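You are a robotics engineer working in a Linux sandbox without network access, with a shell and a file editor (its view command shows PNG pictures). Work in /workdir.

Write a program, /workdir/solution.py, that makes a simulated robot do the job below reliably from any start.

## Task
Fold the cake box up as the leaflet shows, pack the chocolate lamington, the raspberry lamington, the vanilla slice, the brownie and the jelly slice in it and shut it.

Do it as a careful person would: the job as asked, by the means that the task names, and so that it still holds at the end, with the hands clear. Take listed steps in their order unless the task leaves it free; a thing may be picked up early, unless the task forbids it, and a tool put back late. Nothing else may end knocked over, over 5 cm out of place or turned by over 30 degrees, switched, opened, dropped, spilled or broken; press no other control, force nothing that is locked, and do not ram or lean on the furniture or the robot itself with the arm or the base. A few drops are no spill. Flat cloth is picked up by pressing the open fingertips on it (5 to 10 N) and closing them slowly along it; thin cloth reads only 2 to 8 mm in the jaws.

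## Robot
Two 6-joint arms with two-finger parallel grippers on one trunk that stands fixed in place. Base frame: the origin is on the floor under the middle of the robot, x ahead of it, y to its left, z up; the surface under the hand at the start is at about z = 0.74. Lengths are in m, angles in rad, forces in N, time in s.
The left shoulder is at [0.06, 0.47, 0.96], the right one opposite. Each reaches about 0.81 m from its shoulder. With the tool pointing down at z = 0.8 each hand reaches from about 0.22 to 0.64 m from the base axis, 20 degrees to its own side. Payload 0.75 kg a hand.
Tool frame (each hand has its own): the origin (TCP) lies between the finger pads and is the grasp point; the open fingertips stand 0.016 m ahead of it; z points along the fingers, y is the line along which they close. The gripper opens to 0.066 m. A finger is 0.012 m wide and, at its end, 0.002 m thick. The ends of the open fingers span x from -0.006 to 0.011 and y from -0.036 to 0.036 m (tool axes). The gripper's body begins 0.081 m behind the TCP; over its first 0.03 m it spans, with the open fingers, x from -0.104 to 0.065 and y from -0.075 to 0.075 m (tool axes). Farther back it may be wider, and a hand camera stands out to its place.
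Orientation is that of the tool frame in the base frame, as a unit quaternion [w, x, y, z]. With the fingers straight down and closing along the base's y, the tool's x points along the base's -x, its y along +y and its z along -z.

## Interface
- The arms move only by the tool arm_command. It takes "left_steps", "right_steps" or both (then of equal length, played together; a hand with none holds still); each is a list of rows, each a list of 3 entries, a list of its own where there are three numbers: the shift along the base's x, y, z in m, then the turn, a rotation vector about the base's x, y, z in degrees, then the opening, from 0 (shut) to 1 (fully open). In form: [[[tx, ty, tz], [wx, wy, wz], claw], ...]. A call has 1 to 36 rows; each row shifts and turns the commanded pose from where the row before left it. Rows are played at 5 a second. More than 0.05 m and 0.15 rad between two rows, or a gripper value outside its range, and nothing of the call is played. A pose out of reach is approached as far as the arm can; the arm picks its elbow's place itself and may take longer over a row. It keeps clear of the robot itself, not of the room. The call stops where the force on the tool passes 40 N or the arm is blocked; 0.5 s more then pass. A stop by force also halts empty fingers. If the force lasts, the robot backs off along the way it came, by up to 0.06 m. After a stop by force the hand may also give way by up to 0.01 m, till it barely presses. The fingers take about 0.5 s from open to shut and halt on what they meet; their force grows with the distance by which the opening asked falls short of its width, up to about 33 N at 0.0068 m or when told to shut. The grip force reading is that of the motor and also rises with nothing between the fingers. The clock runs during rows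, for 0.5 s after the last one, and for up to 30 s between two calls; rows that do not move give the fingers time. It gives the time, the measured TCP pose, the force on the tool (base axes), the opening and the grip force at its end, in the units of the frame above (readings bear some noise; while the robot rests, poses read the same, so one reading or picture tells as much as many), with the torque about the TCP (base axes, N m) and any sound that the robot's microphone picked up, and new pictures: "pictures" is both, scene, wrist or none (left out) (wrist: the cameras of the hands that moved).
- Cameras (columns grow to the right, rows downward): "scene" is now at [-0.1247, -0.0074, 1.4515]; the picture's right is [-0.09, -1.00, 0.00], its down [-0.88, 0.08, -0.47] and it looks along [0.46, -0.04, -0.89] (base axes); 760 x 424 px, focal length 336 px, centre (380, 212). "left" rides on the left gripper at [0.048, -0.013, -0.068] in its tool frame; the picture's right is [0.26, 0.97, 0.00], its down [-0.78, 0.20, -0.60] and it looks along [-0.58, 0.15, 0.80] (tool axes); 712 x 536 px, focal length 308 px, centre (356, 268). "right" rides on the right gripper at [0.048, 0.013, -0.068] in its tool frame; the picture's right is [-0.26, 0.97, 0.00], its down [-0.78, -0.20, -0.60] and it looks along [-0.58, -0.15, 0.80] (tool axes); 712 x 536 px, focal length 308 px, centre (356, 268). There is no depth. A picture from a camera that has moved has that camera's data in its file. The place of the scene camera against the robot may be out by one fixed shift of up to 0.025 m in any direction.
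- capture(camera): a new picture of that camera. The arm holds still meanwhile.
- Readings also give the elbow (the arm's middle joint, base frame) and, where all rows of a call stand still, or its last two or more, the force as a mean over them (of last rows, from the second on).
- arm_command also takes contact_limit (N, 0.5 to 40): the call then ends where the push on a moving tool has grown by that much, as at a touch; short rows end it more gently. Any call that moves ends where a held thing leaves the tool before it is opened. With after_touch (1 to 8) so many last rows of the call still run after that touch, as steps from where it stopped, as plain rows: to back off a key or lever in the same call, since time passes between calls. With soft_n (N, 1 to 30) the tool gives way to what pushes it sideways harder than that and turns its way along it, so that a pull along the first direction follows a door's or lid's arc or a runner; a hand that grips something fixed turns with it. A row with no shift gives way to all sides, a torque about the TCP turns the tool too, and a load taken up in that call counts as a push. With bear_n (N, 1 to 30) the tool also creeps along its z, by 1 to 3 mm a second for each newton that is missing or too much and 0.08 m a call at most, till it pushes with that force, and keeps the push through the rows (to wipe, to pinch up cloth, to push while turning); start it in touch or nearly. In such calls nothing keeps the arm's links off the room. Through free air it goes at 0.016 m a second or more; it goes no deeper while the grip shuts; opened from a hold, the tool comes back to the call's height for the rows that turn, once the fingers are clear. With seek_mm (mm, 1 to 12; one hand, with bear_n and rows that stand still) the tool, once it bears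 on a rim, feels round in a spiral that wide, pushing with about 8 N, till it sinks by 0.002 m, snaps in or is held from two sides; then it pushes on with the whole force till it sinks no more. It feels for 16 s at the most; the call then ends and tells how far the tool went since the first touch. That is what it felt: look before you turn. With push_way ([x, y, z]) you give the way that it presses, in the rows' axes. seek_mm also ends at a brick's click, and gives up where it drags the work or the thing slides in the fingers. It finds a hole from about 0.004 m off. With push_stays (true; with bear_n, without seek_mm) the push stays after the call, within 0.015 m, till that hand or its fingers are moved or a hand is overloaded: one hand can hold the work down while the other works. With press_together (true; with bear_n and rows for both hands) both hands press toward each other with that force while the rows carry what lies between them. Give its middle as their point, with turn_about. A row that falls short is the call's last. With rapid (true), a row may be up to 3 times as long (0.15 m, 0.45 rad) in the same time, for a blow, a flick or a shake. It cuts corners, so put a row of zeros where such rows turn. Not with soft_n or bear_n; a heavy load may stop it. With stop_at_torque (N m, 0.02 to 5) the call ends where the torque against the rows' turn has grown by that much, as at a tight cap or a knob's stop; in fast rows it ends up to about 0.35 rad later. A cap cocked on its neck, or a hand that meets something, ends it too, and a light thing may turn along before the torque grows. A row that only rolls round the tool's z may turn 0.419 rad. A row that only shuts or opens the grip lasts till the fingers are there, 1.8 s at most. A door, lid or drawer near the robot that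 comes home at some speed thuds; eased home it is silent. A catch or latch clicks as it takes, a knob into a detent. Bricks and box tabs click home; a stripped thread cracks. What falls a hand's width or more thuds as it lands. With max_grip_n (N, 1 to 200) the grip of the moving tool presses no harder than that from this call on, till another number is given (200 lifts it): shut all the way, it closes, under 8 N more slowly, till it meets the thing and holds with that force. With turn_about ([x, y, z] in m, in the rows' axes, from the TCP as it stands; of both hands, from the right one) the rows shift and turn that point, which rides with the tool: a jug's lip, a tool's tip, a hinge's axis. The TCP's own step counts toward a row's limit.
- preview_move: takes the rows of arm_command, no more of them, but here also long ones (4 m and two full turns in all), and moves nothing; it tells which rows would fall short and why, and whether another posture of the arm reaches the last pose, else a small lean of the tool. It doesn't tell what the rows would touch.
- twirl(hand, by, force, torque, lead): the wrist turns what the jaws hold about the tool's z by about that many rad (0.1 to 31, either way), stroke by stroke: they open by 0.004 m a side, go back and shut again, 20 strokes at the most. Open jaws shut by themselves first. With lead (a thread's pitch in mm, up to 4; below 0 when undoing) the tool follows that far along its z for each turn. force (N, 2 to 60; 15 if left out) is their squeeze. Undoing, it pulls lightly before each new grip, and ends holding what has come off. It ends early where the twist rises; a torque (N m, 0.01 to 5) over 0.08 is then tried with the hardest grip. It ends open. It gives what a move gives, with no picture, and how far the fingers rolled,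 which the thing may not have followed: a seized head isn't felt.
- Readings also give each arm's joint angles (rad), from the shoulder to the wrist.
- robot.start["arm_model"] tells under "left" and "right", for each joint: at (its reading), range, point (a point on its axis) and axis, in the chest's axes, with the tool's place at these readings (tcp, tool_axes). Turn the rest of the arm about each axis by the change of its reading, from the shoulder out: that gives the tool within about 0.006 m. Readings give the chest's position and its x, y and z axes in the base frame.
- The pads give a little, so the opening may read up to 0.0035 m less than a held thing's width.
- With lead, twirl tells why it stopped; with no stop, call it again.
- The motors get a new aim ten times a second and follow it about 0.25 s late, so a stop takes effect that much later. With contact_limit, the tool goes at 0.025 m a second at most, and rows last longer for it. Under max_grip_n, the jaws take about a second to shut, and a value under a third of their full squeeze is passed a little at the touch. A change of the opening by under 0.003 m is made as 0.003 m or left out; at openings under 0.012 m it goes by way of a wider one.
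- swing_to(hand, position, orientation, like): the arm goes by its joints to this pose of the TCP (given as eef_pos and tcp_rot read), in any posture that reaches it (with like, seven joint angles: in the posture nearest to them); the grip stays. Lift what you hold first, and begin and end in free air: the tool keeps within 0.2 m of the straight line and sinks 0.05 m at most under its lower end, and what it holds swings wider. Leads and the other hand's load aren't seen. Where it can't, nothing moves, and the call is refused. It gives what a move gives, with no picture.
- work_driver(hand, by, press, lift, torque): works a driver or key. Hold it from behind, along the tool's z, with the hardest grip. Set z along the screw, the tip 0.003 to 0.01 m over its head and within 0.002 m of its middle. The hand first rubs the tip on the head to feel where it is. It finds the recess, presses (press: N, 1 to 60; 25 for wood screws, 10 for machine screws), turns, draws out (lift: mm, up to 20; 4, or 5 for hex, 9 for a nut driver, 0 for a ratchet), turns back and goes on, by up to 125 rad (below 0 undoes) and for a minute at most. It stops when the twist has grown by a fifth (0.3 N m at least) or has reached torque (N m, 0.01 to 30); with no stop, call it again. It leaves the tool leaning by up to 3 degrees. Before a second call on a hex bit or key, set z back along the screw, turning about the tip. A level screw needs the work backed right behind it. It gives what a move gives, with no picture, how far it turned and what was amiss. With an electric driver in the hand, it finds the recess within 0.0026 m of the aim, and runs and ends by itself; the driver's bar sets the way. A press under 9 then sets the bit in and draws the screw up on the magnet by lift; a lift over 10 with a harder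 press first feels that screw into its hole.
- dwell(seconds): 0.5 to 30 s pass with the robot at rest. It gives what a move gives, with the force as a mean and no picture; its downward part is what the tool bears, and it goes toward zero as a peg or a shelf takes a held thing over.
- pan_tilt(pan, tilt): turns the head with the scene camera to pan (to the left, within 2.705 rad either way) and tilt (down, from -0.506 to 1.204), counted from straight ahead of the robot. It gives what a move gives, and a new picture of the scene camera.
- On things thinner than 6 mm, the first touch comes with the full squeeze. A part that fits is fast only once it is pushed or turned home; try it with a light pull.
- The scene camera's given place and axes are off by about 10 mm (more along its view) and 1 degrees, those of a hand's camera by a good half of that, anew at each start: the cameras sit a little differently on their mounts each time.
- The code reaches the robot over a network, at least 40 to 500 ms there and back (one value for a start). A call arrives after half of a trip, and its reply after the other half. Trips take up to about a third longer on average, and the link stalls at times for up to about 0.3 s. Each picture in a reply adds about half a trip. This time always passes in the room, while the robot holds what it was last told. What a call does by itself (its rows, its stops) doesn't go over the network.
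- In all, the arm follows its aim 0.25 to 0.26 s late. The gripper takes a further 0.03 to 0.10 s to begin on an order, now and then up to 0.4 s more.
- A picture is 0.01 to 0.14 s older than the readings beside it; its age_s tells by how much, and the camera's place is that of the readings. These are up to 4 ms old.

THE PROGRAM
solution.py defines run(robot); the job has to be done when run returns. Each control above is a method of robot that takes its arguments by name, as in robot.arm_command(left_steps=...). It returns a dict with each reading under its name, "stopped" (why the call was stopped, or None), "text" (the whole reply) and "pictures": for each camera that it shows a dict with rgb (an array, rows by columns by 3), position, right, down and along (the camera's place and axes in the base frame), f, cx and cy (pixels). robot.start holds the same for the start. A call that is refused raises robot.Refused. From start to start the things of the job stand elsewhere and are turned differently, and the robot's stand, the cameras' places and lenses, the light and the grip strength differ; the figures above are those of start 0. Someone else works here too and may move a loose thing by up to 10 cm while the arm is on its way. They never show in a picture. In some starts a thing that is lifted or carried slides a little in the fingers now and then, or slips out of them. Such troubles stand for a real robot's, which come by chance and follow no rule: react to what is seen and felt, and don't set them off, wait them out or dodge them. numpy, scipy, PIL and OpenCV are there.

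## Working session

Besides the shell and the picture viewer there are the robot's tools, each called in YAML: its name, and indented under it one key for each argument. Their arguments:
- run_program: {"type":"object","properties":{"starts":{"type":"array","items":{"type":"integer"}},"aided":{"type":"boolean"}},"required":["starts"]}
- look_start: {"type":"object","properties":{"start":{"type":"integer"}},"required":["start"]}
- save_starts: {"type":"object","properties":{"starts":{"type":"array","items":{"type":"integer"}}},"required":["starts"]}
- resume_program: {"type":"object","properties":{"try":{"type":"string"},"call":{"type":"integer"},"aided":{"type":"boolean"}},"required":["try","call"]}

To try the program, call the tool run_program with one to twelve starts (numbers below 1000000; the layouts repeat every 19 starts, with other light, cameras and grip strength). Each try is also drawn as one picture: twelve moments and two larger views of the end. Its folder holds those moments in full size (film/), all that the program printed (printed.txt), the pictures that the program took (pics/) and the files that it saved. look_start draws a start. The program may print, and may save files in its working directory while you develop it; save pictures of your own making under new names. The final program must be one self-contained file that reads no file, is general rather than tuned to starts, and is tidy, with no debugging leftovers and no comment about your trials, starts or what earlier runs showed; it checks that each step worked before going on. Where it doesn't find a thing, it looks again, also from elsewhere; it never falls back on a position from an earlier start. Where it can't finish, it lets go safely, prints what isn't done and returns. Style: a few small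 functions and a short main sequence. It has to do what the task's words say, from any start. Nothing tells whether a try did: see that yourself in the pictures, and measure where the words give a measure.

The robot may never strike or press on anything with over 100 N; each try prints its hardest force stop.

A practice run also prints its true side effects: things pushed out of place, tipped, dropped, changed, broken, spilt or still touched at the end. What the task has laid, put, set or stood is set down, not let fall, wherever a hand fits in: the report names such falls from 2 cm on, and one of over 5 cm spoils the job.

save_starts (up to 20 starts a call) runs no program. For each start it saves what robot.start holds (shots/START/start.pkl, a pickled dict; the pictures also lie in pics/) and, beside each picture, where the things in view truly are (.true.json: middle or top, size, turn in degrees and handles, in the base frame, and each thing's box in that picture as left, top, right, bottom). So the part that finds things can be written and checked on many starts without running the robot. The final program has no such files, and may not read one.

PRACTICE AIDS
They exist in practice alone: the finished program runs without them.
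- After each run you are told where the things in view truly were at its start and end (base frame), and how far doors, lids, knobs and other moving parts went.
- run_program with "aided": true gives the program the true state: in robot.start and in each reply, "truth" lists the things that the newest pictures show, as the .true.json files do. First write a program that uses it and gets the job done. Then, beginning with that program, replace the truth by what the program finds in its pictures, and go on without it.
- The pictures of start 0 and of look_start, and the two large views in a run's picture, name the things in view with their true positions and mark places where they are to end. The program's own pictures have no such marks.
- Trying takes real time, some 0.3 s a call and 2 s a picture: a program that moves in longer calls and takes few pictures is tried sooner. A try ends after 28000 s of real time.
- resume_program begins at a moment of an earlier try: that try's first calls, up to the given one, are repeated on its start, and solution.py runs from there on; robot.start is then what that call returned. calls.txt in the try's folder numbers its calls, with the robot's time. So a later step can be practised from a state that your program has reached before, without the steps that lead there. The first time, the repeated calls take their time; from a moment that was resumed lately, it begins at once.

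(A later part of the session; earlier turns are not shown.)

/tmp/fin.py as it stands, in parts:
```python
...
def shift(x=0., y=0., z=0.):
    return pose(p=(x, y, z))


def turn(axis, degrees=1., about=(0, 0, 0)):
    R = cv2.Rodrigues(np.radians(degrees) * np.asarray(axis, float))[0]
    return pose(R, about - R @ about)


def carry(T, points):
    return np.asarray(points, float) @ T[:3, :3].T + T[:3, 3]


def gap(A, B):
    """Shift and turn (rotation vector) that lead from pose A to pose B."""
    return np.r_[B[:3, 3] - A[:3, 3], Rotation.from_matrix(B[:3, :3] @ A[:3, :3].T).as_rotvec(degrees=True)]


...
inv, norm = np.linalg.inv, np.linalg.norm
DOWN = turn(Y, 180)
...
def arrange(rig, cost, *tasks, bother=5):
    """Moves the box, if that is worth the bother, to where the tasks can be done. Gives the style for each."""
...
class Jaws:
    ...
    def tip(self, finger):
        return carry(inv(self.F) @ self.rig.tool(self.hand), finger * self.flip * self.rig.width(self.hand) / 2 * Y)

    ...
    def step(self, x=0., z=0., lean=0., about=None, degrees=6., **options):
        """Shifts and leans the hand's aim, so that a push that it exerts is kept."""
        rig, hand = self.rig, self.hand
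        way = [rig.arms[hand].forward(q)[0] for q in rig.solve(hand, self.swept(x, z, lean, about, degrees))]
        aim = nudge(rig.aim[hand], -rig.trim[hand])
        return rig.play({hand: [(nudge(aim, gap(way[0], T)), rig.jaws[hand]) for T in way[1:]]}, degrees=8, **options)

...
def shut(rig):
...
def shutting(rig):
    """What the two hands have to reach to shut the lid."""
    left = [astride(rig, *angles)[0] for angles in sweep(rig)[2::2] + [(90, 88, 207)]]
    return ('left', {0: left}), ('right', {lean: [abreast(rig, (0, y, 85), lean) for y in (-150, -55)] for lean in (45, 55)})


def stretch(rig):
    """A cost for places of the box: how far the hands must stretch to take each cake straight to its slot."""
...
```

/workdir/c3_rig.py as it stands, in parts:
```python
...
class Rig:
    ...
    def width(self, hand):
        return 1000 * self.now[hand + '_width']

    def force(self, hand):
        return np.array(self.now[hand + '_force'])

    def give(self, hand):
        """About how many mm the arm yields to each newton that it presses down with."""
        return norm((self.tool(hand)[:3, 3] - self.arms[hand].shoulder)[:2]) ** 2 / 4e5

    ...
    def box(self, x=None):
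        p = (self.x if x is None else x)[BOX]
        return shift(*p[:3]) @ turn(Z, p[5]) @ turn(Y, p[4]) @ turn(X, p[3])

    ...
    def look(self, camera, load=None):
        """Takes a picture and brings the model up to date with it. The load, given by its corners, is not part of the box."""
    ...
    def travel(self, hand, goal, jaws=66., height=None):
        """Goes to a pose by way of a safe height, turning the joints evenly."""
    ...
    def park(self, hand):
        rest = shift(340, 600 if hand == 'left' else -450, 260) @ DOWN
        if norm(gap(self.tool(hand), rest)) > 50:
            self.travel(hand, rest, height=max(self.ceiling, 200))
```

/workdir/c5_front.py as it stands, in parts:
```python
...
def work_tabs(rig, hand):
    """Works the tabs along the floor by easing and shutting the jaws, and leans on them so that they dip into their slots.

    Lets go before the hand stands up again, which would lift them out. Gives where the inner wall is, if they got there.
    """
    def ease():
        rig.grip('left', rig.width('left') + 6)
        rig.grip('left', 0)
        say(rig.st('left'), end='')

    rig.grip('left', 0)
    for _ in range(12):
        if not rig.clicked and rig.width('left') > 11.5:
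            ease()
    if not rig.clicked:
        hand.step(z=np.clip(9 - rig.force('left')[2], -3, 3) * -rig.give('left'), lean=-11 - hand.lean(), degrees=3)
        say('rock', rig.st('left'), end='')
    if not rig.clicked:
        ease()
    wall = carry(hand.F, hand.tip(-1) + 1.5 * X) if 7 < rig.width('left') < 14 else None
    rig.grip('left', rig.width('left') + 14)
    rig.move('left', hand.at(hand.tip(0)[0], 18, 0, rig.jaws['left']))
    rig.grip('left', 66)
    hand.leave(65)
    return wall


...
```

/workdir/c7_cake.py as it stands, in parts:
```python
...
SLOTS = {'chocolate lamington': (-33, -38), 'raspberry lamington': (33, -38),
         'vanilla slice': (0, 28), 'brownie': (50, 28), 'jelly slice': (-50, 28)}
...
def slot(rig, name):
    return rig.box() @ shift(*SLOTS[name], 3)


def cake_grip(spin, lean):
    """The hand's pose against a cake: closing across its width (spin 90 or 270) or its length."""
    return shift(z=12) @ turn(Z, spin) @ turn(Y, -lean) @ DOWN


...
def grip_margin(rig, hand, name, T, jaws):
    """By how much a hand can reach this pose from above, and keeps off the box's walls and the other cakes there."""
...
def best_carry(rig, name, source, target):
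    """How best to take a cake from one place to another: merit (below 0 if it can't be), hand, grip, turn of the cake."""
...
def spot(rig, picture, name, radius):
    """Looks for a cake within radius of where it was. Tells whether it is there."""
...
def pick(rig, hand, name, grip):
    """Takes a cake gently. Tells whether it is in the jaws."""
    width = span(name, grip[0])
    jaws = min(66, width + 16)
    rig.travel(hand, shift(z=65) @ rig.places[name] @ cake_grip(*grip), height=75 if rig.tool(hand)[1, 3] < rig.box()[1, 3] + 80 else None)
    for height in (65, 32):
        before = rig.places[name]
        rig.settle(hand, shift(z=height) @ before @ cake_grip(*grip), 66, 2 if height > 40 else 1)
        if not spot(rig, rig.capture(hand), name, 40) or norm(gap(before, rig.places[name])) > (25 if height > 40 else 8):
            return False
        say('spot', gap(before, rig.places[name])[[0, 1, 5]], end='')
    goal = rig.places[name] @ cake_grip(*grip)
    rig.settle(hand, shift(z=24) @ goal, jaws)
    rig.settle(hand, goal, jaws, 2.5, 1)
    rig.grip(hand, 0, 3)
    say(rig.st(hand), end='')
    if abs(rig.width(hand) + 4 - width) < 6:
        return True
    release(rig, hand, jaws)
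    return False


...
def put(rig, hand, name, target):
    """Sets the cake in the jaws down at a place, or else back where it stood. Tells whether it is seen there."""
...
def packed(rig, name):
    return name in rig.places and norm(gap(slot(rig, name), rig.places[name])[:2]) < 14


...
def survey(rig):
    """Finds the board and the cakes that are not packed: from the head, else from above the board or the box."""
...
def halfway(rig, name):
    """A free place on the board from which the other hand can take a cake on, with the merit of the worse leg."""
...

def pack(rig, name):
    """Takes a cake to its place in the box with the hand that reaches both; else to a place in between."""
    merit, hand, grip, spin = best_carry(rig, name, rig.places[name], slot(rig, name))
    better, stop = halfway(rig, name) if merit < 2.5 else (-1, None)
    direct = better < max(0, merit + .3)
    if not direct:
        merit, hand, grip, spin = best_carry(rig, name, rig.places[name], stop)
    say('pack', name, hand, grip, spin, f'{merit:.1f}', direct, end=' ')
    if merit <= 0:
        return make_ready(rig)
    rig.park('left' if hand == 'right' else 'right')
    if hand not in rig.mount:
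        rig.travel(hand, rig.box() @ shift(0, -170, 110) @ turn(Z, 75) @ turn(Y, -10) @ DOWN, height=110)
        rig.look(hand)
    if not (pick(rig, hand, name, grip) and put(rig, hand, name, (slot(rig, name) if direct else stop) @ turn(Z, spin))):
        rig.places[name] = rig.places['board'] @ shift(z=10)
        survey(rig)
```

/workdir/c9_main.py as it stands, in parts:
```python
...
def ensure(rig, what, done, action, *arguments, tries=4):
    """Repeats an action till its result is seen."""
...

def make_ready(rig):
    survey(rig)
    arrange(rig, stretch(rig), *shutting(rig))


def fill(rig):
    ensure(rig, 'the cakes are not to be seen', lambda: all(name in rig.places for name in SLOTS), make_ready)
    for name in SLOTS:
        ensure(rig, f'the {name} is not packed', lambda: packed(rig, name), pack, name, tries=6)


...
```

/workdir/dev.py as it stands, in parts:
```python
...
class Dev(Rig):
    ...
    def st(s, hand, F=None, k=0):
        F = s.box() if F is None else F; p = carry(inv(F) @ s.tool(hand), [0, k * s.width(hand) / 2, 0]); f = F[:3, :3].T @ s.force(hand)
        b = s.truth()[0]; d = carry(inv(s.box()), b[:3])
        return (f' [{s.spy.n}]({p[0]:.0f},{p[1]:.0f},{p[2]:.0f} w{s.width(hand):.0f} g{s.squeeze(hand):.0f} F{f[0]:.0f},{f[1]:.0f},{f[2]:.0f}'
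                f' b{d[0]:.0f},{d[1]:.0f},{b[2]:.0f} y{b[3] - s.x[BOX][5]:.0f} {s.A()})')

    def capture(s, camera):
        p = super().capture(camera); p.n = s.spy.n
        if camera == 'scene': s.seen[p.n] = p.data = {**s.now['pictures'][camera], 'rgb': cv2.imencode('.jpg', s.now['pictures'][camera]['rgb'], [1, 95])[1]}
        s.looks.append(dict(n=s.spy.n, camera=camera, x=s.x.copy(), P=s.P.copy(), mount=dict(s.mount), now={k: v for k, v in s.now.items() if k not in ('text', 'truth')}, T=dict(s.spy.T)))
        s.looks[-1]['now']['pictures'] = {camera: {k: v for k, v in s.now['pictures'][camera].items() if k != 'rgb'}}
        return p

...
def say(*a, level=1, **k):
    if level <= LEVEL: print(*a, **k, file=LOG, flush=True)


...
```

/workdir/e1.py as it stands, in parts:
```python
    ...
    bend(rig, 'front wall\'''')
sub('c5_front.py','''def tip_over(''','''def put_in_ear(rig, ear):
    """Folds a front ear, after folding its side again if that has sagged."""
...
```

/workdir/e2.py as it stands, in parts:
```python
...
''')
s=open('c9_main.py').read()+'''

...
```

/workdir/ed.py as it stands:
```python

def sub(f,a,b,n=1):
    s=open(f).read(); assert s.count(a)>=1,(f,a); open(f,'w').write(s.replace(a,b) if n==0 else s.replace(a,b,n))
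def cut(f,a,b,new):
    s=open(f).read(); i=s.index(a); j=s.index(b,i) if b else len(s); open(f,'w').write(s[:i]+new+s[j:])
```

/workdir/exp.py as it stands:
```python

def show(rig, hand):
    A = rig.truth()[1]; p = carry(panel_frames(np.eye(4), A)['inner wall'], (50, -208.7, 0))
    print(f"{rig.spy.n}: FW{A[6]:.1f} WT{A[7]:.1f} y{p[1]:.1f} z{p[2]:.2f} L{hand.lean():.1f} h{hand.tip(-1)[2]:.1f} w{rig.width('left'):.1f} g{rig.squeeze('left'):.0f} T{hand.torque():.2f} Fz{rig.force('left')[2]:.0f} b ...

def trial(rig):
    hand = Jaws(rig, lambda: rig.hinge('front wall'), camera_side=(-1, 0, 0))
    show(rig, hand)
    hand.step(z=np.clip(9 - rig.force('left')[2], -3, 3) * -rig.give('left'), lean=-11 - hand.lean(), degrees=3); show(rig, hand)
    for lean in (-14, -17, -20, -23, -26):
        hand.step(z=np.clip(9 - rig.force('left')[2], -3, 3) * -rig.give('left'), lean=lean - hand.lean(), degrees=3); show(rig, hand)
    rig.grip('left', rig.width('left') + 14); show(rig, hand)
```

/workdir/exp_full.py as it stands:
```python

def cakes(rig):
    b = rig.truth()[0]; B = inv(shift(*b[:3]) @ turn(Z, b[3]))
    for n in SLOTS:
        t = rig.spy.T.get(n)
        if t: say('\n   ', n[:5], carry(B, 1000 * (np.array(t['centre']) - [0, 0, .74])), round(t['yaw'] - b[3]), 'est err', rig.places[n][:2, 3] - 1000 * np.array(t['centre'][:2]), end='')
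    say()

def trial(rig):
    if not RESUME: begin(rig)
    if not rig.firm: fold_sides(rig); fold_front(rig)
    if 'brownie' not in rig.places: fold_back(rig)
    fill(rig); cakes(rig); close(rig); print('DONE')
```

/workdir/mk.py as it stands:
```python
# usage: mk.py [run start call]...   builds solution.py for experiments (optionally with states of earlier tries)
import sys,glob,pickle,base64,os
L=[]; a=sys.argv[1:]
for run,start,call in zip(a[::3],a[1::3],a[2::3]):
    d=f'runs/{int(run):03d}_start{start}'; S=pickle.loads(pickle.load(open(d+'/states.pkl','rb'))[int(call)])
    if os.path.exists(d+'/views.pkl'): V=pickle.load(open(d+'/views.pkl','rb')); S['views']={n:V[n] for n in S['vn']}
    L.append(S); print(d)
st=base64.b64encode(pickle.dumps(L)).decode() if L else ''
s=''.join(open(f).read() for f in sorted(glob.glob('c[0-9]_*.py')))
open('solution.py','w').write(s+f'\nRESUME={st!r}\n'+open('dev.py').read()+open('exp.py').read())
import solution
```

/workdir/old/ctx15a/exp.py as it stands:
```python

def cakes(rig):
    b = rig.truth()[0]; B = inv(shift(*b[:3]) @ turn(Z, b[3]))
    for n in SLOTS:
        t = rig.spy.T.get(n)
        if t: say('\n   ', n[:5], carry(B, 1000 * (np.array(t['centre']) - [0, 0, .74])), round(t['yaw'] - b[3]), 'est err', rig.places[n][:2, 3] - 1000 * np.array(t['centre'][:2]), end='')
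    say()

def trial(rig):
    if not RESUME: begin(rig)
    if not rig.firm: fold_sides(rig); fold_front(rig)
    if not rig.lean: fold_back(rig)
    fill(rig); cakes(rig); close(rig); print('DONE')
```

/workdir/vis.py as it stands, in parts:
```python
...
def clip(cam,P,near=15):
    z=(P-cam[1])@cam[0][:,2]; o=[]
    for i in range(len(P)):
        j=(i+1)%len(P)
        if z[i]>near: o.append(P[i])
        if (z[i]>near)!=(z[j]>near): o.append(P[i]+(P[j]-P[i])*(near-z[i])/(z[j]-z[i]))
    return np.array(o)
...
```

```bash
cd /workdir && cat > /tmp/e.py <<'EOF'
from ed import *
f='c5_front.py'
cut(f,"    def ease():\n","    rig.grip('left', rig.width('left') + 14)\n","""    rig.grip('left', 0)
    for _ in range(12):
        if not rig.clicked and rig.width('left') > 11.5:
            rig.grip('left', rig.width('left') + 6)
            rig.grip('left', 0)
            say(rig.st('left'), end='')
    arrived = 7 < rig.width('left') < 14
    for lean in (-11, -17, -22, -26):
        if not rig.clicked:
            hand.step(z=np.clip(9 - rig.force('left')[2], -3, 3) * -rig.give('left'), lean=lean - hand.lean(), degrees=3)
            say('rock', rig.st('left'), end='')
    wall = carry(hand.F, hand.tip(-1) + 1.5 * X) if arrived else None
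""")
f='c7_cake.py'
sub(f,"""        if not spot(rig, rig.capture(hand), name, 40) or norm(gap(before, rig.places[name])) > (25 if height > 40 else 8):
            return False
        say('spot', gap(before, rig.places[name])[[0, 1, 5]], end='')
    goal = rig.places[name] @ cake_grip(*grip)
""","""        if not spot(rig, rig.capture(hand), name, 40):
            return False
        moved, goal = norm(gap(before, rig.places[name])), rig.places[name] @ cake_grip(*grip)
        say('spot', gap(before, rig.places[name])[[0, 1, 5]], end='')
        if moved > 8 and height < 40 or moved > 25 and grip_margin(rig, hand, name, goal, jaws) < 0:
            return False
""")
cut(f,"def pack(rig, name):",None,'''def plan_carry(rig, name):
    """Hand, grip and target for a cake: its slot if a hand reaches both, else a place in between. None if it can't be taken."""
    target = slot(rig, name)
    merit, hand, grip, spin = best_carry(rig, name, rig.places[name], target)
    better, stop = halfway(rig, name) if merit < 2.5 else (-1, None)
    if better >= max(0, merit + .3):
        target = stop
        merit, hand, grip, spin = best_carry(rig, name, rig.places[name], target)
    say('pack', name, hand, grip, spin, f'{merit:.1f}', target is not stop, end=' ')
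    return (hand, grip, target @ turn(Z, spin)) if merit > 0 else None


def carry_cake(rig, name, hand, grip, target):
    rig.park('left' if hand == 'right' else 'right')
    if hand not in rig.mount:
        rig.travel(hand, rig.box() @ shift(0, -170, 110) @ turn(Z, 75) @ turn(Y, -10) @ DOWN, height=110)
        rig.look(hand)
    if not (pick(rig, hand, name, grip) and put(rig, hand, name, target)):
        rig.places[name] = rig.places['board'] @ shift(z=10)
        survey(rig)


def make_ready(rig):
    """Finds the cakes, and brings the box to where they can be packed and its lid be shut."""
    survey(rig)
    arrange(rig, stretch(rig), *shutting(rig))


def pack_next(rig):
    """Packs the first cake that can be taken. One that is hemmed in waits till its neighbours are gone."""
    for name in SLOTS:
        plan = None if packed(rig, name) else plan_carry(rig, name)
        if plan:
            return carry_cake(rig, name, *plan)
    make_ready(rig)
''')
f='c9_main.py'
sub(f,'''def make_ready(rig):
    survey(rig)
    arrange(rig, stretch(rig), *shutting(rig))


''','')
sub(f,"""    for name in SLOTS:
        ensure(rig, f'the {name} is not packed', lambda: packed(rig, name), pack, name, tries=6)
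""","""    ensure(rig, 'a cake is not packed', lambda: all(packed(rig, name) for name in SLOTS), pack_next, tries=24)
""")
EOF
PYTHONPATH=/workdir python3 /tmp/e.py; sed -n '/^def work_tabs/,/^def press_top/p' c5_front.py; grep -h "^pack" runs/070_start*/log.txt runs/067_start*/log.txt | cut -c1-60 | awk '{print $(NF-3),$(NF-2),$(NF-1)}' | head -0; grep -c "STEP pack" runs/070_start*/log.txt runs/067_start*/log.txt | tr '\n' ' '; grep -h "^STEP" runs/070_start*/log.txt | awk '{print $2}' | sort | uniq -c;  grep -c "ASTRAY" runs/070_start*/log.txt | tr '\n' ' '
```

```text
def work_tabs(rig, hand):
    """Works the tabs along the floor by easing and shutting the jaws, and leans on them so that they dip into their slots.

    Lets go before the hand stands up again, which would lift them out. Gives where the inner wall is, if they got there.
    """
    rig.grip('left', 0)
    for _ in range(12):
        if not rig.clicked and rig.width('left') > 11.5:
            rig.grip('left', rig.width('left') + 6)
            rig.grip('left', 0)
            say(rig.st('left'), end='')
    arrived = 7 < rig.width('left') < 14
    for lean in (-11, -17, -22, -26):
        if not rig.clicked:
            hand.step(z=np.clip(9 - rig.force('left')[2], -3, 3) * -rig.give('left'), lean=lean - hand.lean(), degrees=3)
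            say('rock', rig.st('left'), end='')
    wall = carry(hand.F, hand.tip(-1) + 1.5 * X) if arrived else None
    rig.grip('left', rig.width('left') + 14)
    rig.move('left', hand.at(hand.tip(0)[0], 18, 0, rig.jaws['left']))
    rig.grip('left', 66)
    hand.leave(65)
    return wall


def press_top(rig, wall):
runs/070_start13/log.txt:8 runs/070_start2/log.txt:7 runs/070_start38/log.txt:0 runs/070_start39/log.txt:7 runs/070_start42/log.txt:7 runs/070_start43/log.txt:7 runs/070_start44/log.txt:7 runs/070_start45/log.txt:5 runs/070_start46/log.txt:8 runs/070_start49/log.txt:0 runs/070_start54/log.txt:5 runs/070_start55/log.txt:6 runs/067_start13/log.txt:0 runs/067_start19/log.txt:6 runs/067_start2/log.txt:0 runs/067_start22/log.txt:7 runs/067_start26/log.txt:5 runs/067_start28/log.txt:5 runs/067_start29/log.txt:6 runs/067_start31/log.txt:10 runs/067_start33/log.txt:5 runs/067_start34/log.txt:8 runs/067_start37/log.txt:7 runs/067_start6/log.txt:7      11 crease_top
     20 fold_ear
     30 fold_flap
     12 locate
     12 lock_front
     10 make_ready
     67 pack
     22 put_in_ear
     22 put_up_side
      9 shut
      5 square
     21 tip_over
runs/070_start13/log.txt:0 runs/070_start2/log.txt:0 runs/070_start38/log.txt:0 runs/070_start39/log.txt:0 runs/070_start42/log.txt:0 runs/070_start43/log.txt:0 runs/070_start44/log.txt:0 runs/070_start45/log.txt:0 runs/070_start46/log.txt:0 runs/070_start49/log.txt:0 runs/070_start54/log.txt:0 runs/070_start55/log.txt:0 
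```

```bash
cd /workdir && cp exp_full.py exp.py && python3 fin.py /tmp/fin.py && python3 mk.py
```

```text
unused: []
long lines: 0 lines: 1959
```

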